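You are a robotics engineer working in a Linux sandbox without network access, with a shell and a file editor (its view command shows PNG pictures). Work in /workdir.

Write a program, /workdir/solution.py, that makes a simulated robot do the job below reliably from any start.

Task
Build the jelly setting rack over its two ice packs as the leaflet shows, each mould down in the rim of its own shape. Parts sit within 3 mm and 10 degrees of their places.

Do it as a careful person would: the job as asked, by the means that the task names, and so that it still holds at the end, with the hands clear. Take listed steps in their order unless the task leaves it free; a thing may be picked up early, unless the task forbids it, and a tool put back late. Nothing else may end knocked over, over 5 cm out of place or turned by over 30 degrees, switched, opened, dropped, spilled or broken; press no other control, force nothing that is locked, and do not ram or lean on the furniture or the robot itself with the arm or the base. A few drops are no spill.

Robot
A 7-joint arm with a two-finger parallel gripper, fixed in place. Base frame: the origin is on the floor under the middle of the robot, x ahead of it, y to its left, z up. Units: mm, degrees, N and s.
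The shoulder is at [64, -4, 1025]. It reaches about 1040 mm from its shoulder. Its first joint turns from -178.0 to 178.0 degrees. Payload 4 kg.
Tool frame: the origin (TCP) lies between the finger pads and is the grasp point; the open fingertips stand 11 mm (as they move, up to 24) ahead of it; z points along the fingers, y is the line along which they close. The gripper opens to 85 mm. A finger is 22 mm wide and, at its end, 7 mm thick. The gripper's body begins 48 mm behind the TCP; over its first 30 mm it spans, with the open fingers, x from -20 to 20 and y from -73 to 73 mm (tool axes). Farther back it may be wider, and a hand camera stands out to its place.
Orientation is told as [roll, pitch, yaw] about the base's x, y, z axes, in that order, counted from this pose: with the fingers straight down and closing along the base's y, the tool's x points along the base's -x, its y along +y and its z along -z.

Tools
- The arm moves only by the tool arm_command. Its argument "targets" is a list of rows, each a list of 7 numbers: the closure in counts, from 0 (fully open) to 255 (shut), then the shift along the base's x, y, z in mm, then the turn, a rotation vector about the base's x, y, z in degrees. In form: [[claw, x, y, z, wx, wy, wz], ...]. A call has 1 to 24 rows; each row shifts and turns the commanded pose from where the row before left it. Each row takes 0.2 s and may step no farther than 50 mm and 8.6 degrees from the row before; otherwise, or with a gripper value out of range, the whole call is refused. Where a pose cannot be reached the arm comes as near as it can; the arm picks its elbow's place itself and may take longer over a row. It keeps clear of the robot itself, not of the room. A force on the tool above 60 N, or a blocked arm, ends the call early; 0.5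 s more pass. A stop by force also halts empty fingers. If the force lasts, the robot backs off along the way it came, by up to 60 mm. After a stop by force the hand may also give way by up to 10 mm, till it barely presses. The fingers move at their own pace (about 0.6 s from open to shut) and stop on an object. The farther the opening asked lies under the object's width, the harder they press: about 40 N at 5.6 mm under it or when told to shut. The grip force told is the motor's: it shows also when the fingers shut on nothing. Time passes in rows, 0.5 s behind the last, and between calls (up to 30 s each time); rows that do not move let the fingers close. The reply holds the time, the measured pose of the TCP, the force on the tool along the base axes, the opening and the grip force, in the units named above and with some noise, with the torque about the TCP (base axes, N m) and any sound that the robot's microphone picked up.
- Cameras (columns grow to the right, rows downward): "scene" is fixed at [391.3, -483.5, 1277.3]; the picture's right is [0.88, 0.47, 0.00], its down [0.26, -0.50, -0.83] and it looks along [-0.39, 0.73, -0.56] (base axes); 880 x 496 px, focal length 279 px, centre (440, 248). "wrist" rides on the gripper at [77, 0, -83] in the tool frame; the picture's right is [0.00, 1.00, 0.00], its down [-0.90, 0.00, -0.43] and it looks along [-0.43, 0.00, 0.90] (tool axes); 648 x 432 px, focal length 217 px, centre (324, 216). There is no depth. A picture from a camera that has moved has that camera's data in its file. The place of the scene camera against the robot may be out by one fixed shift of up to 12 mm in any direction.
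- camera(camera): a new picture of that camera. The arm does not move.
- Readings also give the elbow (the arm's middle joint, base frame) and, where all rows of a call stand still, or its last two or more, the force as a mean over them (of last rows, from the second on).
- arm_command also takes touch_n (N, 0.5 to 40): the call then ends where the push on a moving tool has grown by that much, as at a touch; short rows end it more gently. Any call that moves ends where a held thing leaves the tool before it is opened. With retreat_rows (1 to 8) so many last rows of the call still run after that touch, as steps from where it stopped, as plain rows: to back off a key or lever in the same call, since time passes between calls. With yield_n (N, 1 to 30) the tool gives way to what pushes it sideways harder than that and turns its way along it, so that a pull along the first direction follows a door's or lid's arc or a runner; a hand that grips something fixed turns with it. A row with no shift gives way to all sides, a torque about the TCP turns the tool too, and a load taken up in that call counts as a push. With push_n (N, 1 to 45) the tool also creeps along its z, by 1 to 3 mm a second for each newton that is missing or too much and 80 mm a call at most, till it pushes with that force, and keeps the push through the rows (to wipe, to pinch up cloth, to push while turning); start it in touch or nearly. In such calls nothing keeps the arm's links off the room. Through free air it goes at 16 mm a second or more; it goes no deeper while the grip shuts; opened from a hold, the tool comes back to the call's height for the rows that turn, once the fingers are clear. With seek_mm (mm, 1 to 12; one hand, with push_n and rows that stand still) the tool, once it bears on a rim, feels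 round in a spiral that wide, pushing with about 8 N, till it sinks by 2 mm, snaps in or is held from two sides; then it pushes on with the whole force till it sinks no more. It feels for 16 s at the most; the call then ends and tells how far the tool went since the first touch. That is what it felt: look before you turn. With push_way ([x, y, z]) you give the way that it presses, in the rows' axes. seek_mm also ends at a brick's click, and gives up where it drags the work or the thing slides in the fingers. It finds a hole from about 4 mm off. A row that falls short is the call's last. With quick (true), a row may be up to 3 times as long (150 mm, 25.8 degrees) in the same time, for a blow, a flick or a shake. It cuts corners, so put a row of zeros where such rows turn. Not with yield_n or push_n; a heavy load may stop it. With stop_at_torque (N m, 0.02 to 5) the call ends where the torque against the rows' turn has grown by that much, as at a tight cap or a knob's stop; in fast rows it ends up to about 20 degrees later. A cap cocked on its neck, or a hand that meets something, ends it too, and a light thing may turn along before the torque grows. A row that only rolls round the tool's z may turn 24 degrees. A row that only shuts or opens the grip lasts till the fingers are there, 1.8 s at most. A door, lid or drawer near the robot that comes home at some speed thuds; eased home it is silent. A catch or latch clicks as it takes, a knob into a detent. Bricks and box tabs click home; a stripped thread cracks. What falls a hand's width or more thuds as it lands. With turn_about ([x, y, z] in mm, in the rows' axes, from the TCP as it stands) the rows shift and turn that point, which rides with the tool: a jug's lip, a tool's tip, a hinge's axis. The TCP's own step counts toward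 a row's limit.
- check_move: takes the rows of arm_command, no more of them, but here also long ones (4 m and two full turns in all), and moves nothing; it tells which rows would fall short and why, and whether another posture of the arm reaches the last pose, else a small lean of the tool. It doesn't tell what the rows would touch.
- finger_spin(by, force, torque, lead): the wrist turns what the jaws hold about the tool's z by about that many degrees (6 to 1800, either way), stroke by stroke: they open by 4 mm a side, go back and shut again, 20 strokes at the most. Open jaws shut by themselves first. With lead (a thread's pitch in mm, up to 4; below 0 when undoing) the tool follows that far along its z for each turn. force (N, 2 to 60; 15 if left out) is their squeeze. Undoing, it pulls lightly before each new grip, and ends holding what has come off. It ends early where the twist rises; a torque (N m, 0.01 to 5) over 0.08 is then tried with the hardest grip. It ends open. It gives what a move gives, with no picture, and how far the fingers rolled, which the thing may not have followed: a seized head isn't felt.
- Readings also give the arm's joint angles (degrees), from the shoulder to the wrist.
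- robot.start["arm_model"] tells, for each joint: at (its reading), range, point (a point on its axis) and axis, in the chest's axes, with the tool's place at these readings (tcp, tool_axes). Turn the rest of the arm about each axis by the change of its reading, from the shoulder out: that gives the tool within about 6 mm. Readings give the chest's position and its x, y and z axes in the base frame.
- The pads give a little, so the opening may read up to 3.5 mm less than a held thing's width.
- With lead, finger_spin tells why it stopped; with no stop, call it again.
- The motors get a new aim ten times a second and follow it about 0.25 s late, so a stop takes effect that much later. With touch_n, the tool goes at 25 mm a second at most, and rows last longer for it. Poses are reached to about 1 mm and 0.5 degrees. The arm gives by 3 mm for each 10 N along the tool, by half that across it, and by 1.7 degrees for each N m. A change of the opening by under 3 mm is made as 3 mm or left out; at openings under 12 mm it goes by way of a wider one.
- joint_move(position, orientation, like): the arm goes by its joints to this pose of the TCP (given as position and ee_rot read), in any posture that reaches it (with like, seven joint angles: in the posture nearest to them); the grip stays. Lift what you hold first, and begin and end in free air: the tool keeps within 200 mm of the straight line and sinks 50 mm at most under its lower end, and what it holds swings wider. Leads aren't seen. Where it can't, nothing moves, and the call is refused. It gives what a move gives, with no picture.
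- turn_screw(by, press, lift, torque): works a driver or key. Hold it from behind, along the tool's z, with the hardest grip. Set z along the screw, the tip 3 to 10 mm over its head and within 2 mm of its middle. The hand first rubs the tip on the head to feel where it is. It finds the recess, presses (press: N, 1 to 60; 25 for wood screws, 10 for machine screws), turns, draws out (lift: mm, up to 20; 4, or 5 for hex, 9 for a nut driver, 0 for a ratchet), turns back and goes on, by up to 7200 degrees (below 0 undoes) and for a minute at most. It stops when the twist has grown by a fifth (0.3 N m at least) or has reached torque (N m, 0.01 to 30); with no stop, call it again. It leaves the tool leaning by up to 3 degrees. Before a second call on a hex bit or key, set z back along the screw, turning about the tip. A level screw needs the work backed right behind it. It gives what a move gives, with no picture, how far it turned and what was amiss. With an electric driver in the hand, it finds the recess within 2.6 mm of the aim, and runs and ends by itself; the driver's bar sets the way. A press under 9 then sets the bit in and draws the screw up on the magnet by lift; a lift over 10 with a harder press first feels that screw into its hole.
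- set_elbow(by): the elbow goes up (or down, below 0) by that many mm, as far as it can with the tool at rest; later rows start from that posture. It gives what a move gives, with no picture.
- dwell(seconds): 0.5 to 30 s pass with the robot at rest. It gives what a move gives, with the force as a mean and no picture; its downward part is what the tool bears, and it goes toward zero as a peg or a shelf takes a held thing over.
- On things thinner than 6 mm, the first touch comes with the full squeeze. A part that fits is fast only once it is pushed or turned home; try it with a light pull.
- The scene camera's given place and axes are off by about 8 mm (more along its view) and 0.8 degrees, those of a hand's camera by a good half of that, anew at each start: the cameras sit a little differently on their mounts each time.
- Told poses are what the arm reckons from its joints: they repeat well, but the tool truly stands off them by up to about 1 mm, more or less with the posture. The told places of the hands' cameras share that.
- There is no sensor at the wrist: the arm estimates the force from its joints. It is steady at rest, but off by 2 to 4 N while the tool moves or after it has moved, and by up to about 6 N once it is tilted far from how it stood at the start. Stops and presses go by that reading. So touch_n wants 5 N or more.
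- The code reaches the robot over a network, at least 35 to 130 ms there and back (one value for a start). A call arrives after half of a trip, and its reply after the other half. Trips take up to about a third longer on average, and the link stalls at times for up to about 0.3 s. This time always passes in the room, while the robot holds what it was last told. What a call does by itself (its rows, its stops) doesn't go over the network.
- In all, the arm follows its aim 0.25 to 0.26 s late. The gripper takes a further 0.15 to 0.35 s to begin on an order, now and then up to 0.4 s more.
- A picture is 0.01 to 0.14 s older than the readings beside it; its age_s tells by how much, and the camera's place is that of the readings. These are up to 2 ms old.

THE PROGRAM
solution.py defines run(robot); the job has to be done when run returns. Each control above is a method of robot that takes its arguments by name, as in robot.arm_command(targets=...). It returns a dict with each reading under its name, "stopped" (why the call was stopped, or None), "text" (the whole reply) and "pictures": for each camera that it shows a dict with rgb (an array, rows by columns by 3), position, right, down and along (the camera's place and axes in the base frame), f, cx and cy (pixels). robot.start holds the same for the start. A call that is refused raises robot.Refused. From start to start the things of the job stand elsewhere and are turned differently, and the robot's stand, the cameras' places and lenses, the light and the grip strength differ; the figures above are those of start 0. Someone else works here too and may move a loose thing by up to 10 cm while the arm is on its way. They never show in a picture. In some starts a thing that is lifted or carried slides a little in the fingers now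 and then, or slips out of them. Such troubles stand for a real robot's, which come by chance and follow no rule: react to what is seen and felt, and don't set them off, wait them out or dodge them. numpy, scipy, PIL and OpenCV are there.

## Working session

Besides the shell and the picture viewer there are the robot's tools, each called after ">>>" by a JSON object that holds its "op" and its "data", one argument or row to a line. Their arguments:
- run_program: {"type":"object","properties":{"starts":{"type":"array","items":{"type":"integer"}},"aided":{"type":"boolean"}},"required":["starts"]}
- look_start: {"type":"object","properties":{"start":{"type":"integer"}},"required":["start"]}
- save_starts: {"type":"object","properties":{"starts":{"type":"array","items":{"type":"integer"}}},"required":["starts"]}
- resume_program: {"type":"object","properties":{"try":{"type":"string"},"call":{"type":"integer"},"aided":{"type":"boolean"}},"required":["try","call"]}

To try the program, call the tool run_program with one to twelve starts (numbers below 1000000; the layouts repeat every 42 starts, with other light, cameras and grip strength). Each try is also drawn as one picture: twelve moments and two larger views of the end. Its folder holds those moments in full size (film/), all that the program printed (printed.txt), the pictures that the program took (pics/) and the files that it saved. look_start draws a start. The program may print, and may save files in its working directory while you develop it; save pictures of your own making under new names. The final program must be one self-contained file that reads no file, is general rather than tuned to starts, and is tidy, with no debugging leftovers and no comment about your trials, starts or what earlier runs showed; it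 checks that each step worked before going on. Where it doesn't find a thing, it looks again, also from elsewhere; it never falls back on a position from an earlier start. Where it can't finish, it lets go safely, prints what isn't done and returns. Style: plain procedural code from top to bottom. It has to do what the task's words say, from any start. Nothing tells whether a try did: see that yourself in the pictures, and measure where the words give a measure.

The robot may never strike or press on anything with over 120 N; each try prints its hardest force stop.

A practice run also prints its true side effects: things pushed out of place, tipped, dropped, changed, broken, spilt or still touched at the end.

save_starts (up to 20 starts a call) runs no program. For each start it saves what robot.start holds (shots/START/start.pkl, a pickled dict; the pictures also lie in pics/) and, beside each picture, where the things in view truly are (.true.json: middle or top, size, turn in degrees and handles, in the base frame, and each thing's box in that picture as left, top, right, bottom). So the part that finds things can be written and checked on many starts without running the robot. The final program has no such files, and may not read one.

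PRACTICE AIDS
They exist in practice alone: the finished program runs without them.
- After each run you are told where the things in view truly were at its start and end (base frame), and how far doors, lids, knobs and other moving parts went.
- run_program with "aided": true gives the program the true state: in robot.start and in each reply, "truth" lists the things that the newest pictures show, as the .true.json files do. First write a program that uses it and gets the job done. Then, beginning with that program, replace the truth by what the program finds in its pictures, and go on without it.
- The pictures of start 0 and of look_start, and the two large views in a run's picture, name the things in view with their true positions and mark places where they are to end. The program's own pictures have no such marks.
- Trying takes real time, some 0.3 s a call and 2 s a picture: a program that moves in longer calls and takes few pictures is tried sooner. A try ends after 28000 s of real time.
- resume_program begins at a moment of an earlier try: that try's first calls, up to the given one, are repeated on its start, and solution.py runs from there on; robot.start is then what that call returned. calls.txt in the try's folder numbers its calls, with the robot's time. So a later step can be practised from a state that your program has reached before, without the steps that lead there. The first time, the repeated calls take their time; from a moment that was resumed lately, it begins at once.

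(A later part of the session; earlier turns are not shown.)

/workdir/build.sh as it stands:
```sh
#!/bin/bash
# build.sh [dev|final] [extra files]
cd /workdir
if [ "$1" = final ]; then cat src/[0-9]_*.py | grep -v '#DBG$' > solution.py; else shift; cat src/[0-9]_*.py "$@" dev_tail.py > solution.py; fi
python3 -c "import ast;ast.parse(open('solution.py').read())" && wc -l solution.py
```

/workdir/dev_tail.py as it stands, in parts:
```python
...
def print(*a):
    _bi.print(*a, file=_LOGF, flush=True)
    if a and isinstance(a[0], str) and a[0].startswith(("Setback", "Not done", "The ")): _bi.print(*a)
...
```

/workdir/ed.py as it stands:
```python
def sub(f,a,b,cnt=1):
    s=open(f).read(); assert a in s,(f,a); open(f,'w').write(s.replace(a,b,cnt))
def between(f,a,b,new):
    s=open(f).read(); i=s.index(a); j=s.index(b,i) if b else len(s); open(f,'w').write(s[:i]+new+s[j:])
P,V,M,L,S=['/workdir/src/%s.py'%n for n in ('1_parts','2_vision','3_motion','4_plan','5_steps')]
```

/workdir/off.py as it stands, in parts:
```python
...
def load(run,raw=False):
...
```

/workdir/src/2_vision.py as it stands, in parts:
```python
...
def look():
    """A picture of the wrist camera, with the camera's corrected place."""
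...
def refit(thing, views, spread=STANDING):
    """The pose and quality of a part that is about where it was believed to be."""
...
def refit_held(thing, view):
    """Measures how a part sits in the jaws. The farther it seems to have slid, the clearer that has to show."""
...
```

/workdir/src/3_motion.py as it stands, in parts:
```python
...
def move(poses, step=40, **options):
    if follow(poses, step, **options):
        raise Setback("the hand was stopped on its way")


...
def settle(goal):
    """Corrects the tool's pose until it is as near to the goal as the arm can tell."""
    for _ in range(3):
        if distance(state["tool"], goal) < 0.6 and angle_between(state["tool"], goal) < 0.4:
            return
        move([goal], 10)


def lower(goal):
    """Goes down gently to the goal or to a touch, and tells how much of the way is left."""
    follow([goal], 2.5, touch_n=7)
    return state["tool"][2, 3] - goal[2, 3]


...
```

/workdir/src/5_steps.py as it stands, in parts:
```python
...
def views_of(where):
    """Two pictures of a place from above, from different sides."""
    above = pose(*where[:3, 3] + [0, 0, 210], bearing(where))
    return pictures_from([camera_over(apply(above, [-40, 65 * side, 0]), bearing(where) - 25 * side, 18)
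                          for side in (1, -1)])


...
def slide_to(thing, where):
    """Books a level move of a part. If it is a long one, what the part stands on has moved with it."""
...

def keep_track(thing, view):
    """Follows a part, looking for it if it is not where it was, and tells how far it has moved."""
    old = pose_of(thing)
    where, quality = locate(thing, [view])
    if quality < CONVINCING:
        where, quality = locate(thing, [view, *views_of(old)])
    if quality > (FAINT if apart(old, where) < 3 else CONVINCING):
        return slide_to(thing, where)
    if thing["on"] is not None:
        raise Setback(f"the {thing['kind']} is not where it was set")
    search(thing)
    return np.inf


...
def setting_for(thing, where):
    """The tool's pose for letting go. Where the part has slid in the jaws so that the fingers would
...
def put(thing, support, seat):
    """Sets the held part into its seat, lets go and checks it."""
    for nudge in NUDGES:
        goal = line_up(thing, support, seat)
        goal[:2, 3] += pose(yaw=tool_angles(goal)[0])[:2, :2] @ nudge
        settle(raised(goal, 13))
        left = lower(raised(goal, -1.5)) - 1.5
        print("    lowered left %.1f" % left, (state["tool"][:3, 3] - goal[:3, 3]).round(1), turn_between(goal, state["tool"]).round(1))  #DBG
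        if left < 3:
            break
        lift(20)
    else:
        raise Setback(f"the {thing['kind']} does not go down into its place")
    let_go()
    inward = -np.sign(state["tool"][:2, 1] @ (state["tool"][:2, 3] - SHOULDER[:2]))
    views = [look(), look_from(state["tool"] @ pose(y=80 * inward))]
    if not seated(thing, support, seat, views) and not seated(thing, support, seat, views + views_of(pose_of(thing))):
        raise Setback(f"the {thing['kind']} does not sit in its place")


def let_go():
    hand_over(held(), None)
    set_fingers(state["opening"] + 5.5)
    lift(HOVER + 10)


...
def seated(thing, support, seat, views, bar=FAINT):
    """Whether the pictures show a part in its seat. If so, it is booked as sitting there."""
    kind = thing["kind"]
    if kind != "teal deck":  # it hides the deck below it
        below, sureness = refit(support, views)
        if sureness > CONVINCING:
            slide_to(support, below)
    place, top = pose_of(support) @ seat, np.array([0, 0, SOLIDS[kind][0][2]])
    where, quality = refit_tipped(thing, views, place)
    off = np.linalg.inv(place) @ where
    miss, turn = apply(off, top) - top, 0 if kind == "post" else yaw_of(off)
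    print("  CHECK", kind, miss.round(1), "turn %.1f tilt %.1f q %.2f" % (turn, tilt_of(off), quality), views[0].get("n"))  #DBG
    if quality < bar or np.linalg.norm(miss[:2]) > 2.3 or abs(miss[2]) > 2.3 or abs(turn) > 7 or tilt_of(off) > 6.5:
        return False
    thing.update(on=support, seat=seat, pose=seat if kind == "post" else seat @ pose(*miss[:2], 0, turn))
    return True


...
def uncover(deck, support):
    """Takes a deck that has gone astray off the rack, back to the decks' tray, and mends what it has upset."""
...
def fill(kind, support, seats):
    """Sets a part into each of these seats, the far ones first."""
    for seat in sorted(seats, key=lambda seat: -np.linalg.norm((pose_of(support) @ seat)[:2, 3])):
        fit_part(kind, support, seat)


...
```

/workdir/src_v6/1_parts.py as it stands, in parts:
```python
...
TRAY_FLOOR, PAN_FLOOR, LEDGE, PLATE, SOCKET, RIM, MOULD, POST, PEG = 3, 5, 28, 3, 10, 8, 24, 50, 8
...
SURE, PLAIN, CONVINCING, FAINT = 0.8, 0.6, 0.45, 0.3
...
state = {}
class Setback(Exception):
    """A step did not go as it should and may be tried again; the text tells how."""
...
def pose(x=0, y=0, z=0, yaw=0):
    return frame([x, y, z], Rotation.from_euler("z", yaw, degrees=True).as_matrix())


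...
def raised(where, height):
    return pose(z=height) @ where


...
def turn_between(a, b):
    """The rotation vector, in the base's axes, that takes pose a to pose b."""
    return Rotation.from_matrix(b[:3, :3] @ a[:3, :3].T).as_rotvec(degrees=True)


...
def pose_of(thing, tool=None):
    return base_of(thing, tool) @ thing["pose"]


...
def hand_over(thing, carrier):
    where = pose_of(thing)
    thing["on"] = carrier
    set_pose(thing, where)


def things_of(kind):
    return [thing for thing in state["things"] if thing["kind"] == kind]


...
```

>>> {"op": "run_program", "data": {
  "starts": [144,170,171,172,173,174,175,176],
  "aided": true
}}

```text
start 144: the program ran to its end; ended at 680 s after 460 calls; force stops 0; side effects: none; picture: runs/025_start144/film.png
truly, at the start (base frame, mm): ice pan middle [749.0, 203.0, 759.0], turned -99.0 degrees; flat ice pack middle [559.0, 318.0, 753.0], turned -95.0 degrees; flat ice pack middle [552.0, 242.0, 753.0], turned -95.0 degrees; mould deck middle [541.0, 524.0, 761.0], turned -91.0 degrees; deep heart mould middle [633.0, -31.0, 755.0], turned -87.0 degrees; deep heart mould middle [558.0, -34.0, 755.0], turned -87.0 degrees; deep star mould middle [565.0, -184.0, 755.0], turned -87.0 degrees; deep star mould middle [708.0, -27.0, 755.0], turned -87.0 degrees; deep leaf mould middle [713.0, -177.0, 755.0], turned -87.0 degrees; deep leaf mould middle [638.0, -180.0, 755.0], turned -87.0 degrees; mould deck middle [697.0, 521.0, 761.0], turned -91.0 degrees; deep square mould middle [784.0, -99.0, 755.0], turned -87.0 degrees; deep square mould middle [709.0, -102.0, 755.0], turned -87.0 degrees; deep triangle mould middle [564.0, -109.0, 755.0], turned -87.0 degrees;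 deep triangle mould middle [785.0, -24.0, 755.0], turned -87.0 degrees; deep hexagon mould middle [635.0, -106.0, 755.0], turned -87.0 degrees
truly, at the end (base frame, mm): ice pan middle [749.0, 203.0, 759.0], turned -99.0 degrees; mould deck middle [750.0, 204.0, 786.0], turned -99.0 degrees; deep heart mould middle [704.0, 152.0, 783.0], turned 81.0 degrees; deep star mould middle [715.0, 210.0, 783.0], turned -63.0 degrees; deep leaf mould middle [723.0, 267.0, 783.0], turned -99.0 degrees; deep leaf mould middle [778.0, 142.0, 783.0], turned -98.0 degrees; mould deck middle [749.0, 204.0, 846.0], turned -99.0 degrees; deep square mould middle [704.0, 153.0, 843.0], turned -99.0 degrees; deep square mould middle [795.0, 256.0, 843.0], turned -99.0 degrees; deep triangle mould middle [716.0, 214.0, 843.0], turned -39.0 degrees; deep triangle mould middle [791.0, 198.0, 843.0], turned -99.0 degrees; deep hexagon mould middle [777.0, 141.0, 843.0], turned -99.0 degrees; deep hexagon mould middle [722.0, 268.0, 843.0], turned -99.0 degrees; rack leg middle [789.0, 99.0, 803.0], turned -104.0 degrees; rack leg middle [711.0, 309.0, 803.0], turned -104.0 degrees; rack leg middle [680.0, 116.0, 803.0], turned -103.0 degrees
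The rack is built.

start 170: the program ran to its end; ended at 733 s after 485 calls; force stops 0; side effects: none; picture: runs/025_start170/film.png
truly, at the start (base frame, mm): ice pan middle [694.0, 302.0, 759.0], turned 90.0 degrees; flat ice pack middle [468.0, 419.0, 753.0], turned -86.0 degrees; flat ice pack middle [473.0, 343.0, 753.0], turned -86.0 degrees; mould deck middle [496.0, 652.0, 761.0], turned -92.0 degrees; deep heart mould middle [579.0, 78.0, 755.0], turned -92.0 degrees; deep heart mould middle [504.0, 80.0, 755.0], turned -92.0 degrees; deep star mould middle [501.0, -70.0, 755.0], turned -92.0 degrees; deep star mould middle [655.0, 76.0, 755.0], turned -92.0 degrees; deep leaf mould middle [649.0, -74.0, 755.0], turned -92.0 degrees; deep leaf mould middle [574.0, -72.0, 755.0], turned -92.0 degrees; mould deck middle [652.0, 647.0, 761.0], turned -92.0 degrees; deep square mould middle [726.0, -1.0, 755.0], turned -92.0 degrees; deep square mould middle [651.0, 1.0, 755.0], turned -92.0 degrees; deep triangle mould middle [506.0, 5.0, 755.0], turned -92.0 degrees; deep triangle mould middle [732.0, 74.0, 755.0], turned -92.0 degrees; deep hexagon mould middle [576.0, 3.0, 755.0], turned -92.0 degrees
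truly, at the end (base frame, mm): ice pan middle [694.0, 302.0, 759.0], turned 90.0 degrees; mould deck middle [695.0, 302.0, 786.0], turned -90.0 degrees; deep heart mould middle [658.0, 244.0, 783.0], turned 91.0 degrees; deep star mould middle [660.0, 302.0, 783.0], turned -54.0 degrees; deep leaf mould middle [658.0, 359.0, 783.0], turned -89.0 degrees; mould deck middle [696.0, 302.0, 846.0], turned -90.0 degrees; deep square mould middle [733.0, 360.0, 843.0], turned -90.0 degrees; deep square mould middle [661.0, 244.0, 843.0], turned -90.0 degrees; deep triangle mould middle [662.0, 306.0, 843.0], turned -30.0 degrees; deep triangle mould middle [738.0, 303.0, 843.0], turned -90.0 degrees; deep hexagon mould middle [734.0, 244.0, 843.0], turned -90.0 degrees; deep hexagon mould middle [659.0, 360.0, 843.0], turned -89.0 degrees; rack leg middle [751.0, 205.0, 803.0], turned -86.0 degrees; rack leg middle [640.0, 399.0, 803.0], turned -86.0 degrees; rack leg middle [750.0, 400.0, 803.0], turned -116.0 degrees; rack leg middle [641.0, 204.0, 803.0], turned -86.0 degrees
Setback: the fingers came down on something at the star.
The rack is built.

start 171: the program ran to its end; ended at 706 s after 475 calls; force stops 0; side effects: none; picture: runs/025_start171/film.png
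truly, at the start (base frame, mm): ice pan middle [671.0, 285.0, 759.0], turned -99.0 degrees; flat ice pack middle [493.0, 363.0, 753.0], turned -91.0 degrees; flat ice pack middle [491.0, 287.0, 753.0], turned -91.0 degrees; mould deck middle [526.0, 580.0, 761.0], turned -93.0 degrees; deep heart mould middle [566.0, 12.0, 755.0], turned -84.0 degrees; deep heart mould middle [492.0, 4.0, 755.0], turned -84.0 degrees; deep star mould middle [509.0, -145.0, 755.0], turned -84.0 degrees; deep star mould middle [641.0, 20.0, 755.0], turned -84.0 degrees; deep leaf mould middle [656.0, -129.0, 755.0], turned -84.0 degrees; deep leaf mould middle [582.0, -137.0, 755.0], turned -84.0 degrees; mould deck middle [681.0, 572.0, 761.0], turned -93.0 degrees; deep square mould middle [722.0, -46.0, 755.0], turned -84.0 degrees; deep square mould middle [648.0, -54.0, 755.0], turned -84.0 degrees; deep triangle mould middle [503.0, -70.0, 755.0], turned -84.0 degrees; deep triangle mould middle [718.0, 29.0, 755.0], turned -84.0 degrees; deep hexagon mould middle [573.0, -62.0, 755.0], turned -84.0 degrees
truly, at the end (base frame, mm): ice pan middle [671.0, 285.0, 759.0], turned -99.0 degrees; mould deck middle [670.0, 285.0, 786.0], turned -99.0 degrees; deep heart mould middle [625.0, 233.0, 783.0], turned 81.0 degrees; deep star mould middle [636.0, 291.0, 783.0], turned -62.0 degrees; deep leaf mould middle [643.0, 348.0, 783.0], turned -99.0 degrees; mould deck middle [670.0, 286.0, 846.0], turned -99.0 degrees; deep square mould middle [716.0, 338.0, 843.0], turned -99.0 degrees; deep square mould middle [624.0, 234.0, 843.0], turned -99.0 degrees; deep triangle mould middle [637.0, 295.0, 843.0], turned -39.0 degrees; deep triangle mould middle [712.0, 280.0, 843.0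], turned -99.0 degrees; deep hexagon mould middle [642.0, 348.0, 843.0], turned -98.0 degrees; deep hexagon mould middle [697.0, 223.0, 843.0], turned -99.0 degrees; rack leg middle [600.0, 197.0, 803.0], turned -99.0 degrees; rack leg middle [709.0, 180.0, 803.0], turned -100.0 degrees; rack leg middle [739.0, 373.0, 803.0], turned -100.0 degrees; rack leg middle [631.0, 391.0, 803.0], turned -100.0 degrees
The rack is built.

start 172: the program ran to its end; ended at 719 s after 474 calls; force stops 0; side effects: none; picture: runs/025_start172/film.png
truly, at the start (base frame, mm): ice pan middle [668.0, 314.0, 759.0], turned -103.0 degrees; flat ice pack middle [490.0, 414.0, 753.0], turned -94.0 degrees; flat ice pack middle [486.0, 338.0, 753.0], turned -94.0 degrees; mould deck middle [525.0, 646.0, 761.0], turned -85.0 degrees; deep heart mould middle [579.0, 84.0, 755.0], turned -94.0 degrees; deep heart mould middle [505.0, 90.0, 755.0], turned -94.0 degrees; deep star mould middle [493.0, -60.0, 755.0], turned -94.0 degrees; deep star mould middle [654.0, 78.0, 755.0], turned -94.0 degrees; deep leaf mould middle [641.0, -71.0, 755.0], turned -94.0 degrees; deep leaf mould middle [566.0, -65.0, 755.0], turned -94.0 degrees; mould deck middle [680.0, 660.0, 761.0], turned -85.0 degrees; deep square mould middle [722.0, -2.0, 755.0], turned -94.0 degrees; deep square mould middle [647.0, 4.0, 755.0], turned -94.0 degrees; deep triangle mould middle [502.0, 15.0, 755.0], turned -94.0 degrees; deep triangle mould middle [732.0, 73.0, 755.0], turned -94.0 degrees; deep hexagon mould middle [572.0, 10.0, 755.0], turned -94.0 degrees
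truly, at the end (base frame, mm): ice pan middle [668.0, 314.0, 759.0], turned -103.0 degrees; mould deck middle [668.0, 314.0, 786.0], turned -103.0 degrees; deep heart mould middle [619.0, 266.0, 783.0], turned 77.0 degrees; deep star mould middle [634.0, 322.0, 783.0], turned -67.0 degrees; deep leaf mould middle [645.0, 378.0, 783.0], turned -103.0 degrees; mould deck middle [668.0, 314.0, 846.0], turned -103.0 degrees; deep square mould middle [718.0, 362.0, 843.0], turned -104.0 degrees; deep square mould middle [619.0, 266.0, 843.0], turned -103.0 degrees; deep triangle mould middle [635.0, 326.0, 843.0], turned -43.0 degrees; deep triangle mould middle [709.0, 305.0, 843.0], turned -104.0 degrees; deep hexagon mould middle [644.0, 379.0, 843.0], turned -103.0 degrees; deep hexagon mould middle [691.0, 250.0, 843.0], turned -102.0 degrees; rack leg middle [592.0, 230.0, 803.0], turned -102.0 degrees; rack leg middle [700.0, 206.0, 803.0], turned -106.0 degrees; rack leg middle [743.0, 397.0, 803.0], turned -106.0 degrees; rack leg middle [636.0, 422.0, 803.0], turned -106.0 degrees
The rack is built.

start 173: the program ran to its end; ended at 787 s after 497 calls; force stops 0; side effects: none; picture: runs/025_start173/film.png
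truly, at the start (base frame, mm): ice pan middle [686.0, 295.0, 759.0], turned -92.0 degrees; flat ice pack middle [500.0, 366.0, 753.0], turned -89.0 degrees; flat ice pack middle [501.0, 290.0, 753.0], turned -89.0 degrees; mould deck middle [528.0, 584.0, 761.0], turned -88.0 degrees; deep heart mould middle [576.0, 41.0, 755.0], turned -95.0 degrees; deep heart mould middle [502.0, 47.0, 755.0], turned -95.0 degrees; deep star mould middle [489.0, -103.0, 755.0], turned -95.0 degrees; deep star mould middle [651.0, 34.0, 755.0], turned -95.0 degrees; deep leaf mould middle [637.0, -115.0, 755.0], turned -95.0 degrees; deep leaf mould middle [562.0, -109.0, 755.0], turned -95.0 degrees; mould deck middle [684.0, 590.0, 761.0], turned -88.0 degrees; deep square mould middle [718.0, -47.0, 755.0], turned -95.0 degrees; deep square mould middle [643.0, -40.0, 755.0], turned -95.0 degrees; deep triangle mould middle [498.0, -28.0, 755.0], turned -95.0 degrees; deep triangle mould middle [729.0, 28.0, 755.0], turned -95.0 degrees; deep hexagon mould middle [569.0, -34.0, 755.0], turned -95.0 degrees
truly, at the end (base frame, mm): ice pan middle [686.0, 295.0, 759.0], turned -92.0 degrees; mould deck middle [687.0, 295.0, 786.0], turned -92.0 degrees; deep heart mould middle [648.0, 238.0, 783.0], turned 88.0 degrees; deep star mould middle [651.0, 297.0, 783.0], turned -56.0 degrees; deep leaf mould middle [652.0, 354.0, 783.0], turned -91.0 degrees; mould deck middle [687.0, 295.0, 846.0], turned -92.0 degrees; deep square mould middle [650.0, 238.0, 843.0], turned -92.0 degrees; deep square mould middle [726.0, 352.0, 843.0], turned -91.0 degrees; deep triangle mould middle [654.0, 300.0, 843.0], turned -32.0 degrees; deep triangle mould middle [730.0, 294.0, 843.0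], turned -92.0 degrees; deep hexagon mould middle [722.0, 236.0, 843.0], turned -91.0 degrees; deep hexagon mould middle [652.0, 355.0, 843.0], turned -91.0 degrees; rack leg middle [745.0, 391.0, 803.0], turned -90.0 degrees; rack leg middle [629.0, 198.0, 803.0], turned -90.0 degrees; rack leg middle [635.0, 394.0, 803.0], turned -90.0 degrees; rack leg middle [740.0, 195.0, 803.0], turned -90.0 degrees
Setback: the jaws missed the triangle.
The rack is built.

start 174: the program ran to its end; ended at 675 s after 462 calls; force stops 0; side effects: none; picture: runs/025_start174/film.png
truly, at the start (base frame, mm): ice pan middle [632.0, 273.0, 759.0], turned -84.0 degrees; flat ice pack middle [454.0, 364.0, 753.0], turned -93.0 degrees; flat ice pack middle [449.0, 288.0, 753.0], turned -93.0 degrees; mould deck middle [441.0, 605.0, 761.0], turned -91.0 degrees; deep heart mould middle [527.0, 40.0, 755.0], turned -93.0 degrees; deep heart mould middle [452.0, 44.0, 755.0], turned -93.0 degrees; deep star mould middle [445.0, -106.0, 755.0], turned -93.0 degrees; deep star mould middle [602.0, 36.0, 755.0], turned -93.0 degrees; deep leaf mould middle [593.0, -114.0, 755.0], turned -93.0 degrees; deep leaf mould middle [518.0, -110.0, 755.0], turned -93.0 degrees; mould deck middle [597.0, 603.0, 761.0], turned -91.0 degrees; deep square mould middle [672.0, -42.0, 755.0], turned -93.0 degrees; deep square mould middle [597.0, -39.0, 755.0], turned -93.0 degrees; deep triangle mould middle [451.0, -31.0, 755.0], turned -93.0 degrees; deep triangle mould middle [680.0, 32.0, 755.0], turned -93.0 degrees; deep hexagon mould middle [522.0, -35.0, 755.0], turned -93.0 degrees
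truly, at the end (base frame, mm): ice pan middle [632.0, 273.0, 759.0], turned -84.0 degrees; mould deck middle [633.0, 272.0, 786.0], turned -84.0 degrees; deep heart mould middle [602.0, 211.0, 783.0], turned 96.0 degrees; deep star mould middle [598.0, 267.0, 783.0], turned -121.0 degrees; deep leaf mould middle [591.0, 326.0, 783.0], turned -84.0 degrees; deep leaf mould middle [677.0, 218.0, 783.0], turned -84.0 degrees; mould deck middle [634.0, 272.0, 846.0], turned -85.0 degrees; deep square mould middle [666.0, 333.0, 843.0], turned -85.0 degrees; deep square mould middle [603.0, 211.0, 843.0], turned -85.0 degrees; deep triangle mould middle [600.0, 272.0, 843.0], turned -25.0 degrees; deep triangle mould middle [676.0, 276.0, 843.0], turned -84.0 degrees; deep hexagon mould middle [676.0, 218.0, 843.0], turned -84.0 degrees; deep hexagon mould middle [591.0, 327.0, 843.0], turned -85.0 degrees; rack leg middle [569.0, 364.0, 803.0], turned -87.0 degrees; rack leg middle [698.0, 180.0, 803.0], turned -88.0 degrees; rack leg middle [679.0, 375.0, 803.0], turned -88.0 degrees
The rack is built.

start 175: the program ran to its end; ended at 708 s after 469 calls; force stops 0; side effects: none; picture: runs/025_start175/film.png
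truly, at the start (base frame, mm): ice pan middle [701.0, 218.0, 759.0], turned -85.0 degrees; flat ice pack middle [530.0, 308.0, 753.0], turned -90.0 degrees; flat ice pack middle [530.0, 232.0, 753.0], turned -90.0 degrees; mould deck middle [571.0, 518.0, 761.0], turned -87.0 degrees; deep heart mould middle [624.0, -37.0, 755.0], turned -88.0 degrees; deep heart mould middle [549.0, -40.0, 755.0], turned -88.0 degrees; deep star mould middle [556.0, -190.0, 755.0], turned -88.0 degrees; deep star mould middle [699.0, -34.0, 755.0], turned -88.0 degrees; deep leaf mould middle [704.0, -184.0, 755.0], turned -88.0 degrees; deep leaf mould middle [629.0, -187.0, 755.0], turned -88.0 degrees; mould deck middle [727.0, 527.0, 761.0], turned -87.0 degrees; deep square mould middle [776.0, -106.0, 755.0], turned -88.0 degrees; deep square mould middle [701.0, -109.0, 755.0], turned -88.0 degrees; deep triangle mould middle [555.0, -115.0, 755.0], turned -88.0 degrees; deep triangle mould middle [777.0, -31.0, 755.0], turned -88.0 degrees; deep hexagon mould middle [626.0, -112.0, 755.0], turned -88.0 degrees
truly, at the end (base frame, mm): ice pan middle [701.0, 218.0, 759.0], turned -85.0 degrees; mould deck middle [701.0, 219.0, 786.0], turned -85.0 degrees; deep heart mould middle [669.0, 158.0, 783.0], turned 94.0 degrees; deep star mould middle [666.0, 217.0, 783.0], turned -49.0 degrees; deep leaf mould middle [660.0, 273.0, 783.0], turned -85.0 degrees; mould deck middle [701.0, 218.0, 846.0], turned -85.0 degrees; deep square mould middle [669.0, 157.0, 843.0], turned -85.0 degrees; deep square mould middle [734.0, 279.0, 843.0], turned -86.0 degrees; deep triangle mould middle [666.0, 219.0, 843.0], turned -25.0 degrees; deep triangle mould middle [742.0, 222.0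, 843.0], turned -86.0 degrees; deep hexagon mould middle [660.0, 273.0, 843.0], turned -86.0 degrees; deep hexagon mould middle [743.0, 163.0, 843.0], turned -85.0 degrees; rack leg middle [764.0, 125.0, 803.0], turned -86.0 degrees; rack leg middle [654.0, 116.0, 803.0], turned -85.0 degrees; rack leg middle [749.0, 321.0, 803.0], turned -85.0 degrees; rack leg middle [639.0, 312.0, 803.0], turned -85.0 degrees
The rack is built.

start 176: the program ran to its end; ended at 677 s after 460 calls; force stops 0; side effects: none; picture: runs/025_start176/film.png
truly, at the start (base frame, mm): ice pan middle [712.0, 272.0, 759.0], turned -79.0 degrees; flat ice pack middle [516.0, 369.0, 753.0], turned -85.0 degrees; flat ice pack middle [522.0, 294.0, 753.0], turned -85.0 degrees; mould deck middle [587.0, 612.0, 761.0], turned -93.0 degrees; deep heart mould middle [623.0, 13.0, 755.0], turned -86.0 degrees; deep heart mould middle [548.0, 8.0, 755.0], turned -86.0 degrees; deep star mould middle [559.0, -142.0, 755.0], turned -86.0 degrees; deep star mould middle [699.0, 18.0, 755.0], turned -86.0 degrees; deep leaf mould middle [707.0, -132.0, 755.0], turned -86.0 degrees; deep leaf mould middle [632.0, -137.0, 755.0], turned -86.0 degrees; mould deck middle [743.0, 604.0, 761.0], turned -93.0 degrees; deep square mould middle [777.0, -52.0, 755.0], turned -86.0 degrees; deep square mould middle [702.0, -57.0, 755.0], turned -86.0 degrees; deep triangle mould middle [557.0, -66.0, 755.0], turned -86.0 degrees; deep triangle mould middle [776.0, 24.0, 755.0], turned -86.0 degrees; deep hexagon mould middle [627.0, -62.0, 755.0], turned -86.0 degrees
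truly, at the end (base frame, mm): ice pan middle [712.0, 272.0, 759.0], turned -79.0 degrees; mould deck middle [710.0, 272.0, 786.0], turned -79.0 degrees; deep heart mould middle [685.0, 208.0, 783.0], turned 101.0 degrees; deep star mould middle [676.0, 264.0, 783.0], turned -115.0 degrees; deep leaf mould middle [663.0, 322.0, 783.0], turned -79.0 degrees; mould deck middle [710.0, 272.0, 846.0], turned -79.0 degrees; deep square mould middle [736.0, 337.0, 843.0], turned -79.0 degrees; deep square mould middle [684.0, 209.0, 843.0], turned -79.0 degrees; deep triangle mould middle [675.0, 270.0, 843.0], turned -19.0 degrees; deep triangle mould middle [750.0, 281.0, 843.0], turned -79.0 degrees; deep hexagon mould middle [757.0, 222.0, 843.0], turned -79.0 degrees; deep hexagon mould middle [662.0, 322.0, 843.0], turned -79.0 degrees; rack leg middle [745.0, 379.0, 803.0], turned -105.0 degrees; rack leg middle [675.0, 166.0, 803.0], turned -74.0 degrees; rack leg middle [783.0, 187.0, 803.0], turned -104.0 degrees; rack leg middle [637.0, 358.0, 803.0], turned -74.0 degrees
The rack is built.
```

```bash
cd /workdir; ./lg.sh 025_start{144,170,171,172,173,174,175,176} | grep -v "fallen\|real sec" | cut -c1-170; grep -B8 -A6 "Setback" runs/025_start170/log.txt | cut -c1-150;  grep -B8 -A12 "Setback" runs/025_start173/log.txt | cut -c1-150; grep -h -B12 "CHECK white deck" runs/025_start176/log.txt | cut -c1-150
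```

```text
== 025_start144
  CHECK heart [ 1.6 0.5 -1. ] turn -0.4 tilt 0.0 q 0.93 61
  CHECK post [-0.5 -0.4 -0.3] turn 0.0 tilt 0.3 q 0.52 63
  held square firm [-0.1 -0.2 -0.0 | -0.0 0.1 0.3] q 0.66 slid [-0.1 -0.2 -0.0 | -0.0 0.1 0.3] q 0.66 87 || deep square mould [-1.3 -0. -1.6] yaw -0 tilt 0 mine 0.2 87
  The rack is built.
== 025_start170
  Setback: the fingers came down on something at the star.
  SEARCH star (677.9 59.2 742.7 y-1.1 t0.0) q 0.98
  CHECK post [-1.1 2.5 2.9] turn 0.0 tilt 2.5 q 0.78 66
  The rack is built.
== 025_start171
  The rack is built.
== 025_start172
  held star firm [0.8 0.3 0.2 | -0.2 -0.2 0.9] q 0.91 slid [1.0 0.4 -0.1 | -0.6 -0.2 0.7] q 0.92 22 || deep star mould [-2.4 1. -1.3] yaw -19 tilt 0 mine 0.2 22
  CHECK post [-0.4 2.4 -0.3] turn 0.0 tilt 0.0 q 0.64 61
  The rack is built.
== 025_start173
  held star firm [-0.2 0.3 0.1 | -0.0 -0.4 1.0] q 0.92 slid [-0.2 0.3 0.1 | -0.0 -0.4 1.0] q 0.92 22 || deep star mould [-1.9 1.6 0.1] yaw -19 tilt 0 mine 0.3 22
  Setback: the jaws missed the triangle.
  SEARCH triangle (667.0 36.6 743.0 y-3.0 t0.0) q 0.98
  The rack is built.
== 025_start174
  lowered left 1.3 [0.7 0.2 1.3] [-0. -0.3
  The rack is built.
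== 025_start175
  held pack firm [-0.4 -0.6 0.4 | -0.0 -1.0 0.2] q 0.92 slid [-0.4 -0.6 0.4 | -0.0 -1.0 0.2] q 0.92 9 || flat ice pack [ 1.1 0.8 -0.1] yaw -1 tilt 0 mine 0.2 9
  held star firm [-0.7 -0.5 -0.1 | -0.0 -0.3 0.3] q 0.92 slid [-0.7 -0.5 -0.1 | -0.0 -0.3 0.3] q 0.92 22 || deep star mould [-1.2 1.4 -0.8] yaw -19 tilt 0 mine 0.2 22
  held star firm [0.1 -0.8 0.2 | 0.1 -0.4 0.3] q 0.93 slid [0.1 -0.8 0.2 | 0.1 -0.4 0.3] q 0.93 26 || deep star mould [ 0.1 1.3 -0.5] yaw -19 tilt 1 mine 0.3 26
  held heart firm [0.4 -0.2 0.0 | 0.2 0.5 -0.9] q 0.90 slid [0.4 -0.2 0.0 | 0.2 0.5 -0.9] q 0.90 38 || deep heart mould [2.5 0.6 0.2] yaw 1 tilt 0 mine 0.3 38
  held teal deck firm [0.3 -0.5 0.1 | 0.0 0.1 0.1] q 0.88 slid [0.3 -0.5 0.4 | 0.0 0.1 0.1] q 0.89 67 || mould deck [-1.4 0.3 -0.9] yaw 0 tilt 0 mine 0.1 67
  held square firm [-0.2 -0.5 -0.3 | 0.1 -0.3 -0.9] q 0.91 slid [-0.2 -0.5 -0.3 | 0.1 -0.3 -0.9] q 0.91 87 || deep square mould [ 1.1 1.1 -0.2] yaw 1 tilt 0 mine 0.2 87
  The rack is built.
== 025_start176
  The rack is built.
  plan star cost 0.7 width 44.5 slack 14.0
    travel [655.5  75.1 816.7] [89. 10.  0.] reach 602 miss 1.1 [-16.6, 58.4, -40.9, 69.3, 27.6, 61.2, 67.7]
    refit star (653.8 77.2 743.0 y-1.4 t0.0) -> (653.7 76.9 743.2 y-1.5 t0.0) q 0.95 [21]
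    refit heart (581.4 78.9 743.0 y-1.5 t0.0) -> (581.3 78.7 742.9 y-1.6 t0.0) q 0.95 [21]
    refit heart (506.4 80.7 743.0 y-1.4 t0.0) -> (506.5 80.8 743.1 y-1.5 t0.0) q 0.95 [21]
    refit square (651.9 2.1 743.0 y-1.4 t0.0) -> (651.8 1.8 743.2 y-1.6 t0.0) q 0.95 [21]
    refit triangle (728.8 75.4 743.0 y-1.4 t0.0) -> (728.9 74.9 742.9 y-1.4 t0.0) q 0.93 [21]
    REPLY 169.4 stopped in row 8: the force on the tool changed by as much as was asked; the commanded pose now lies on the row's line, as far along a
Setback: the fingers came down on something at the star.
    travel [560.3 150.7 847.2] [-18.  18.   0.] reach 462 miss 0.5 [31.0, 34.0, 11.0, 104.2, 11.3, 28.7, -49.3]
    travel [582.2 -18.1 847.2] [32. 18.  0.] reach 462 miss 0.3 [-30.3, 38.7, -32.5, 102.6, 17.5, 30.0, 24.5]
    fallen star (677.9 59.3 742.8 y-1.1 t0.0) 0.98
    fallen star (678.1 59.1 742.8 y-1.1 t0.9) 0.97
    travel [587.1 136.1 850.1] [-20.  18.   0.] reach 483 miss 1.3 [27.3, 35.7, 9.4, 99.4, 11.9, 31.9, -49.1]
    travel [603.3 -33.4 850.1] [30. 18.  0.] reach 483 miss 0.3 [-29.3, 39.8, -30.1, 98.3, 15.1, 32.2, 26.1]
    travel [606.2 287.5 916.5] [88. 35.  0.] reach 572 miss 0.6 [-14.2, 53.8, -51.9, 77.6, 8.4, 48.9, 65.5]
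  CHECK teal deck [ 0.2 -0.4  0.1] turn 0.1 tilt 0.3 q 0.80 71
STEP triangle (724.8 293.8 831.2 y-1.6 t0.0)
  plan triangle cost 2.0 width 39.0 slack 14.0
    travel [728.8  22.8 818.6] [85. 20.  0.] reach 670 miss 0.7 [-20.2, 68.0, -41.4, 47.4, 19.1, 71.1, 81.1]
    refit triangle (724.8 28.0 743.2 y115.1 t0.0) -> (724.8 27.9 743.3 y115.0 t0.0) q 0.95 [73]
    refit square (718.4 -46.7 743.2 y85.1 t0.0) -> (718.4 -46.8 743.3 y85.0 t0.0) q 0.95 [73]
    gripped left -0.6 width 0.0
Setback: the jaws missed the triangle.
    travel [638.2 109.5 847.5] [-23.  18.   0.] reach 524 miss 1.6 [23.9, 40.4, 12.2, 90.4, 5.6, 35.6, -42.5]
    travel [645.3 -60.6 847.5] [27. 18.  0.] reach 524 miss 0.6 [-26.9, 43.2, -24.9, 89.5, 9.8, 35.9, 30.8]
    fallen triangle (666.9 36.5 743.0 y-3.0 t0.0) 0.98
    fallen triangle (665.0 35.2 743.7 y-2.7 t6.0) 0.97
    fallen triangle (663.2 40.4 747.1 y-3.6 t14.2) 0.74
    fallen triangle (670.1 34.2 756.2 y-4.2 t14.3) 0.45
    travel [578.8 116.5 850.2] [-22.  18.   0.] reach 471 miss 0.7 [29.4, 34.7, 15.1, 102.5, 5.8, 29.7, -43.9]
    travel [589.1 -53.4 850.2] [28. 18.  0.] reach 471 miss 0.5 [-30.8, 38.1, -27.9, 100.7, 11.6, 30.9, 29.3]
  SEARCH triangle (667.0 36.6 743.0 y-3.0 t0.0) q 0.98
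STEP triangle (724.8 293.8 831.2 y-1.6 t0.0)
  plan triangle cost 1.8 width 39.0 slack 14.0
    travel [664.1  40.  816.8] [27.  5. -0.] reach 589 miss 0.9 [-6.4, 50.8, -17.6, 74.1, 14.8, 52.5, 13.8]
    refit white deck (586.4 611.4 743.3 y87.2 t0.0) -> (586.2 611.7 743.2 y87.2 t0.0) q 0.71 [16]
    gripped left -0.1 width 8.1
    travel [562.3 327.1 881.1] [101.  25.  -0.] reach 579 miss 1.1 [-3.5, 54.9, -50.6, 75.6, 19.4, 54.9, 62.2]
    TRUE mould deck [-0.3  0.6  0.3] yaw -0 tilt 0 mine 0.3 17
    held white deck firm [-0.3 0.3 0.3 | 0.0 -0.1 0.2] q 0.67 slid [-0.3 0.3 0.5 | 0.1 0.0 0.2] q 0.68 17
    refit pan (710.7 272.1 740.3 y101.1 t0.0) -> (709.9 271.9 740.1 y101.0 t0.0) q 0.79 [17]
    travel [710.9 264.7 839.1] [101.  25.  -0.] reach 695 miss 1.7 [-0.3, 71.6, -47.7, 37.9, 20.7, 75.5, 78.8]
    TRUE mould deck [-1.2  0.  -0. ] yaw 0 tilt 0 mine 0.2 18
    held white deck firm [-0.5 0.3 -0.2 | 0.0 -0.1 0.0] q 0.69 slid [-0.5 0.3 -0.2 | 0.0 -0.1 0.0] q 0.69 18
    lowered left -0.4 [ 0.1  0.1 -0.4] [0.2 0.  0.1]
    travel [631.7 250.8 857. ] [101.  25.  -0.] reach 617 miss 1.5 [-9.5, 61.4, -50.4, 65.4, 20.1, 62.0, 73.2]
    refit pan (709.9 271.9 740.3 y101.0 t0.0) -> (710.6 271.4 739.5 y101.1 t0.1) q 0.75 [19, 20]
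  CHECK white deck [ 1.   1.1 -0.6] turn 0.1 tilt 0.4 q 0.71 19
```

```bash
cd /workdir; ls runs/025_start176; cat > t17.py <<'E'
import pickle,glob,re,numpy as np
rows=[]
for d in sorted(glob.glob('runs/018*')+glob.glob('runs/02[2-9]*')+glob.glob('runs/019*')):
    try: m=pickle.load(open(d+'/meta.pkl','rb'))
    except Exception: continue
    L=[re.sub(' +',' ',l.strip()) for l in open(d+'/log.txt')]
    i=[k for k,l in enumerate(L) if l.startswith('CHECK white deck')]
    if not i: continue
    i=i[-1]; n=int(L[i].split()[-1]); c=[float(x) for x in re.findall(r'-?\d+\.\d*',L[i])]
    pans=[[float(x) for x in re.findall(r'-?\d+\.\d*',l)] for l in L[:i] if l.startswith('refit pan')]
    def rel(v):
        tr=v['truth']; tr=tr['things'] if isinstance(tr,dict) else tr
        pan=[t for t in tr if t['name']=='ice pan']; dk=[t for t in tr if t['name']=='mould deck' and abs(t['centre'][2]-786)<2]
        if pan and dk: return np.array(pan[0]['centre'][:2]),np.array(dk[0]['centre'][:2])
    r=rel(m['views'][n]) or rel(m['views'][n+1]); last=[rel(v) for v in m['views'][n:]]; last=[x for x in last if x][-1]
    y=np.radians(pans[-1][8]); R=np.array([[np.cos(y),-np.sin(y)],[np.sin(y),np.cos(y)]])
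    rows.append([*(r[1]-r[0]),*(last[1]-last[0]),*(np.array(pans[-2][:2])-r[0]),*(np.array(pans[-2][5:7])-r[0]),*(np.array(pans[-1][5:7])-r[0]),*(R@c[:2])])
    if np.linalg.norm(rows[-1][2:4])>1.6: print(d,np.round(rows[-1],1))
A=np.array(rows); print(len(A)); np.set_printoptions(precision=2,suppress=True,linewidth=200)
print('cols: deck-pan at check, at end, pan est before aside, after aside, at check, check miss'); print(A.mean(0)); print(A.std(0))
for k in (0,1): print('corr',k,[round(np.corrcoef(A[:,k],A[:,j+k])[0,1],2) for j in (4,6,8,10)], 'slope',[round(np.polyfit(A[:,j+k],A[:,k],1)[0],2) for j in (4,6,8,10)])
E
python3 t17.py
```

```text
calls.txt
film
film.png
log.txt
meta.pkl
pics
printed.txt
solution.pyTraceback (most recent call last):
  File "/workdir/t17.py", line 15, in <module>
    r=rel(m['views'][n]) or rel(m['views'][n+1]); last=[rel(v) for v in m['views'][n:]]; last=[x for x in last if x][-1]
                                                                                              ~~~~~~~~~~~~~~~~~~~~~~^^^^
IndexError: list index out of range
```

```bash
cd /workdir; python3 - <<'E'
s=open('t17.py').read()
s=s.replace("last=[x for x in last if x][-1]","last=[x for x in last if x]\n    if not r or not last: continue\n    last=last[-1]")
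open('t17.py','w').write(s)
E
python3 t17.py
```

```text
runs/023_start139 [ 0.   2.   0.   2.  -0.2  0.6 -0.7  0.8 -0.3  0.3 -0.2  1.2]
runs/025_start176 [-2.   0.  -2.   0.  -1.3  0.1 -2.1 -0.1 -1.4 -0.6 -1.3  0.8]
39
cols: deck-pan at check, at end, pan est before aside, after aside, at check, check miss
[ 0.03  0.03  0.08  0.08  0.14 -0.05  0.1   0.01  0.11 -0.01 -0.04 -0.03]
[0.7  0.58 0.76 0.66 0.72 0.64 0.95 0.72 0.73 0.67 0.53 0.5 ]
corr 0 [np.float64(0.71), np.float64(0.75), np.float64(0.71), np.float64(0.8)] slope [np.float64(0.69), np.float64(0.55), np.float64(0.68), np.float64(1.05)]
corr 1 [np.float64(0.29), np.float64(0.33), np.float64(0.27), np.float64(0.59)] slope [np.float64(0.26), np.float64(0.27), np.float64(0.23), np.float64(0.67)]
```

```bash
cd /workdir; cat > t18.py <<'E'
import pickle,glob,re,numpy as np
np.set_printoptions(precision=2,suppress=True,linewidth=200)
N={'deep square mould':(-58,37),'deep hexagon mould':(58,37),'deep leaf mould':(58,37),'rack leg':None,'mould deck':(0,0)}
allr={k:[] for k in N}; worst=[]
for d in sorted(glob.glob('runs/018*')+glob.glob('runs/02[2-9]*')+glob.glob('runs/019*')+glob.glob('runs/03*')):
    try: m=pickle.load(open(d+'/meta.pkl','rb'))
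    except Exception: continue
    T=[(v['truth']['things'] if isinstance(v['truth'],dict) else v['truth']) for v in m['views'] if v['truth']]
    if not T: continue
    pans=[t for tr in T for t in tr if t['name']=='ice pan']
    L=[l for l in open(d+'/log.txt') if 'refit pan' in l]
    if 'The rack is built' not in open(d+'/log.txt').read(): continue
    yaw=np.median([float(re.findall(r'y(-?\d+\.\d)',l)[1]) for l in L[-4:]]); y=np.radians(yaw); R=np.array([[np.cos(y),-np.sin(y)],[np.sin(y),np.cos(y)]])
    c=np.array(pans[-1]['centre'][:2]); w=0
    for t in T[-1]:
        if t['name'] in N and t['centre'][2]>780:
            p=R.T@(np.array(t['centre'][:2])-c)
            opts=[(98,55),(-98,55),(98,-55),(-98,-55)] if N[t['name']] is None else [N[t['name']],-np.array(N[t['name']])]
            e=min((p-o for o in np.array(opts)),key=np.linalg.norm); allr[t['name']].append(np.linalg.norm(e)); w=max(w,np.linalg.norm(e))
    worst.append((round(w,1),d[5:]))
for k,v in allr.items(): print(k,len(v),np.percentile(v,[50,90,99,100]) if v else '')
print(sorted(worst)[::-1][:12],len(worst))
E
python3 t18.py
```

```text
deep square mould 64 [1.5  2.61 3.47 3.75]
deep hexagon mould 32 [1.32 2.45 2.93 3.02]
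deep leaf mould 64 [1.07 2.37 2.74 2.89]
rack leg 0 
mould deck 78 [1.   2.   2.24 2.24]
[(np.float64(3.8), '025_start170'), (np.float64(3.3), '025_start174'), (np.float64(3.3), '023_start134'), (np.float64(3.0), '025_start176'), (np.float64(3.0), '023_start137'), (np.float64(2.9), '025_start144'), (np.float64(2.7), '025_start173'), (np.float64(2.6), '024_start169'), (np.float64(2.6), '023_start139'), (np.float64(2.5), '024_start168'), (np.float64(2.5), '024_start144'), (np.float64(2.2), '024_start131')] 47
```

```bash
cd /workdir; cat > t19.py <<'E'
import pickle,glob,re,numpy as np
np.set_printoptions(precision=2,suppress=True,linewidth=220)
rows=[]; per={}
for d in sorted(glob.glob('runs/018*')+glob.glob('runs/02[2-9]*')+glob.glob('runs/03*')):
    try: L=[re.sub(' +',' ',l.strip()) for l in open(d+'/log.txt')]
    except Exception: continue
    if 'The rack is built.' not in L: continue
    G={'pack':[],'white deck':[],'low':[],'post':[],'teal deck':[],'up':[]}; fresh=False
    for l in L:
        n=[float(x) for x in re.findall(r'-?\d+\.\d*',l)]
        if l.startswith('STEP'): yaw=n[3]
        if l.startswith('lowered'): fresh=True; low=n[1:3]
        if l.startswith('CHECK') and fresh:
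            fresh=False; k=l[6:l.index(' [')]; y=np.radians(yaw); R=np.array([[np.cos(y),-np.sin(y)],[np.sin(y),np.cos(y)]])
            if np.linalg.norm(n[:2])<3:
                e=[*R@n[:2],n[3],*low]; G[k if k in G else 'low' if k in('heart','star','leaf') else 'up'].append(e); per.setdefault(k,[]).append(e)
    if all(G.values()): rows.append(np.concatenate([np.mean(G[k],0)[:3] for k in G])); print(d[5:].ljust(14),rows[-1].round(1)) if '025' in d or '023' in d else 0
A=np.array(rows); print('pack | white | low | post | teal | up'); print('mean',A.mean(0)); print('std ',A.std(0))
for k in range(3): print(np.corrcoef(A[:,k::3].T))
for k,v in per.items(): v=np.array(v); print(k.ljust(11),len(v),'mean',v.mean(0),'std',v.std(0),'corr with tool miss',np.corrcoef(v[:,0],v[:,3])[0,1].round(2),np.corrcoef(v[:,1],v[:,4])[0,1].round(2))
E
python3 t19.py
```

```text
023_start134   [-0.1 -0.5 -0.   0.4  1.7  0.2  0.3  0.2  0.   0.5 -0.1  0.   0.8  0.7  0.2  0.5  0.2  0.1]
023_start135   [ 0.6  0.3  0.5 -0.5 -0.3 -0.3  0.1  0.3  0.1 -0.   0.3  0.   0.3 -0.2  0.1  0.2  0.  -0.1]
023_start136   [ 0.4  0.3 -0.4  0.3  0.5  0.1  0.1  0.5 -0.1  0.3  0.4  0.  -0.2 -0.1  0.1  0.1 -0.1  0. ]
023_start137   [ 0.5 -0.1  0.2  0.6  0.   0.1  0.1  0.3  0.1 -0.  -0.2  0.   0.4  0.3  0.3  0.3 -0.1 -0. ]
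023_start138   [ 0.6  0.   0.2 -0.7 -0.3  0.   0.   0.2  0.2 -0.  -0.1  0.  -0.2  0.2  0.2  0.3  0.1  0.2]
023_start139   [ 0.3  0.3  0.  -0.2  1.2  0.1  0.1  0.4  0.2  0.4  0.2  0.  -0.2 -0.6  0.   0.6 -0.   0. ]
023_start140   [ 0.6  0.1 -0.1  0.7 -0.1  0.3  0.2  0.4  0.1  0.3  0.1  0.  -0.  -0.4  0.4  0.2  0.3  0.1]
023_start141   [ 0.   0.2  0.   0.4 -0.4  0.3  0.1  0.1  0.1  0.1  0.2  0.  -0.  -0.5 -0.1  0.4 -0.1 -0.1]
025_start144   [ 0.8  0.3  0.4  1.2  0.2  0.3  0.4  0.1 -0.   0.7  0.2  0.   0.   0.   0.1  0.1  0.2 -0. ]
025_start170   [ 1.   0.5  0.4  0.3  0.1  0.2  0.5 -0.2 -0.2  0.5  0.1  0.   0.3 -0.2 -0.2  0.4  0.1 -0. ]
025_start171   [-0.5 -0.   0.2 -0.1 -0.3  0.1  0.4 -0.1 -0.1  0.4  0.1  0.  -0.1  0.3  0.3  0.2  0.3  0.2]
025_start172   [-0.  -0.3 -0.1  0.1 -0.4 -0.3  0.2  0.2  0.   0.1  0.2  0.   0.1 -0.4  0.   0.4 -0.   0.1]
025_start173   [ 0.4  0.1  0.   0.4 -0.   0.2  0.3  0.2  0.1  0.4  0.1  0.   0.4  0.2  0.1  0.4 -0.1  0.1]
025_start174   [ 0.2  0.   0.1  0.4 -0.8 -0.2  0.3  0.1 -0.2  0.4  0.   0.   0.7 -0.2 -0.3  0.4  0.3 -0.1]
025_start175   [ 0.8  0.2  0.4  0.  -0.1  0.   0.1  0.2 -0.1  0.4  0.5  0.  -0.4 -0.4  0.1  0.3  0.2 -0. ]
025_start176   [-0.1  0.  -0.2 -1.3  0.8  0.1  0.1  0.3  0.  -0.1  0.3  0.   0.3  0.5 -0.3  0.1  0.2 -0.1]
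pack | white | low | post | teal | up
mean [ 0.4   0.12  0.05 -0.05 -0.03  0.07  0.22  0.15  0.03  0.28  0.12  0.    0.18 -0.05  0.06  0.28  0.1   0.02]
std  [0.32 0.25 0.21 0.55 0.52 0.18 0.19 0.15 0.14 0.2  0.2  0.   0.37 0.36 0.19 0.15 0.16 0.1 ]
[[ 1.    0.09  0.05  0.17 -0.17 -0.03]
 [ 0.09  1.    0.42  0.27  0.1   0.22]
 [ 0.05  0.42  1.    0.36  0.29  0.21]
 [ 0.17  0.27  0.36  1.    0.06  0.23]
 [-0.17  0.1   0.29  0.06  1.    0.23]
 [-0.03  0.22  0.21  0.23  0.23  1.  ]]
[[ 1.   -0.17 -0.24  0.14 -0.08  0.06]
 [-0.17  1.    0.28  0.09  0.28 -0.21]
 [-0.24  0.28  1.    0.1  -0.03 -0.24]
 [ 0.14  0.09  0.1   1.   -0.3  -0.27]
 [-0.08  0.28 -0.03 -0.3   1.    0.13]
 [ 0.06 -0.21 -0.24 -0.27  0.13  1.  ]]
[[ 1.   -0.09 -0.08   nan  0.16  0.  ]
 [-0.09  1.   -0.03   nan  0.22 -0.21]
 [-0.08 -0.03  1.     nan  0.01  0.01]
 [  nan   nan   nan   nan   nan   nan]
 [ 0.16  0.22  0.01   nan  1.    0.36]
 [ 0.   -0.21  0.01   nan  0.36  1.  ]]
pack        76 mean [0.4  0.13 0.03 0.18 0.03] std [0.4  0.33 0.3  0.28 0.4 ] corr with tool miss 0.53 0.78
white deck  39 mean [-0.04 -0.03  0.07  0.11  0.12] std [0.53 0.5  0.18 0.36 0.37] corr with tool miss 0.46 0.52
post        156 mean [0.23 0.11 0.   0.15 0.03] std [0.41 0.41 0.   0.35 0.37] corr with tool miss 0.45 0.63
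teal deck   39 mean [ 0.16 -0.06  0.08  0.17  0.14] std [0.43 0.34 0.22 0.31 0.34] corr with tool miss 0.33 0.55
star        64 mean [ 0.24  0.27 -0.    0.16  0.17] std [0.45 0.39 0.3  0.39 0.36] corr with tool miss 0.68 0.85
leaf        64 mean [0.3  0.12 0.14 0.19 0.09] std [0.4  0.42 0.37 0.36 0.38] corr with tool miss 0.74 0.7
heart       64 mean [ 0.12  0.07 -0.04  0.13 -0.02] std [0.32 0.41 0.3  0.35 0.4 ] corr with tool miss 0.32 0.75
triangle    64 mean [ 0.42  0.15 -0.08  0.14  0.  ] std [0.42 0.38 0.24 0.4  0.41] corr with tool miss 0.64 0.8
hexagon     64 mean [0.08 0.12 0.14 0.2  0.13] std [0.41 0.35 0.3  0.35 0.39] corr with tool miss 0.75 0.78
square      65 mean [ 0.35  0.03 -0.01  0.2   0.02] std [0.45 0.36 0.33 0.41 0.34] corr with tool miss 0.75 0.79
numpy/lib/_function_base_impl.py:3065: RuntimeWarning: invalid value encountered in divide
  c /= stddev[:, None]
numpy/lib/_function_base_impl.py:3066: RuntimeWarning: invalid value encountered in divide
  c /= stddev[None, :]
```

View /workdir/start0/pics/000_wrist.png

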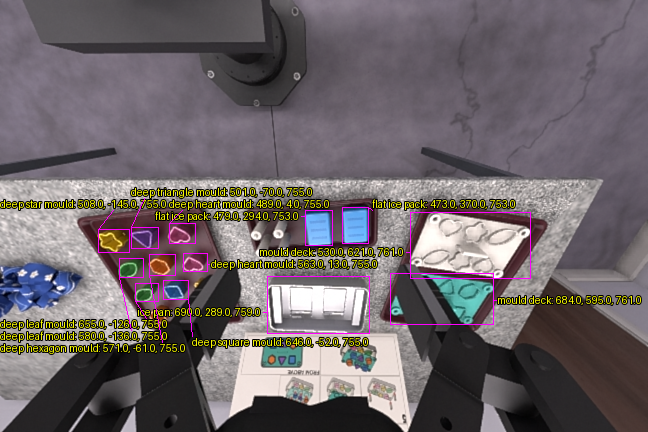

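```bash
cd /workdir; cp -r src src_v7; python3 - <<'E'
from ed import *
sub(S,'''        raise Setback(f"the {thing['kind']} does not go down into its place")
    let_go()
''','''        raise Setback(f"the {thing['kind']} does not go down into its place")
    if thing["kind"] == "white deck":
        centre(thing, support, seat)
    let_go()
''')
sub(S,'''def let_go():
''','''def centre(deck, pan, seat):
    """Moves the held deck to the middle of its play in the pan, whose rim now shows around it."""
    move([raised(state["tool"], 3)])
    view = look()
    refit_held(deck, view)
    readjust(pan, [view])
    goal = setting_for(deck, pose_of(pan) @ seat)
    print("    CENTRE", (goal[:3, 3] - state["tool"][:3, 3]).round(2), turn_between(state["tool"], goal).round(2))  #DBG
    settle(raised(goal, 2))
    lower(raised(goal, -1))
    print("    CENTRED", (state["tool"][:3, 3] - goal[:3, 3]).round(2))  #DBG


def let_go():
''')
sub(S,'''        below, sureness = refit(support, views)
        if sureness > CONVINCING:
            slide_to(support, below)
''','''        readjust(support, views)
''')
sub(S,'''def keep_track(thing, view):
''','''def readjust(thing, views):
    where, quality = refit(thing, views)
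    if quality > CONVINCING:
        slide_to(thing, where)


def keep_track(thing, view):
''')
E
cat > cyc.py <<'E'


def build():
    (pan,), (white,), (teal,) = (things_of(kind) for kind in ("pan", "white deck", "teal deck"))
    state["parking"] = pose_of(white)
    for k in range(5):
        fill("white deck", pan, [pose(z=LEDGE)])
        vs = views_of(pose_of(pan)); seated(white, pan, pose(z=LEDGE), vs)
        if k < 4:
            hand_over(white, None); state["part"] = white
            uncover(white, pan)
E
./build.sh dev cyc.py
```

```text
1494 solution.py
```

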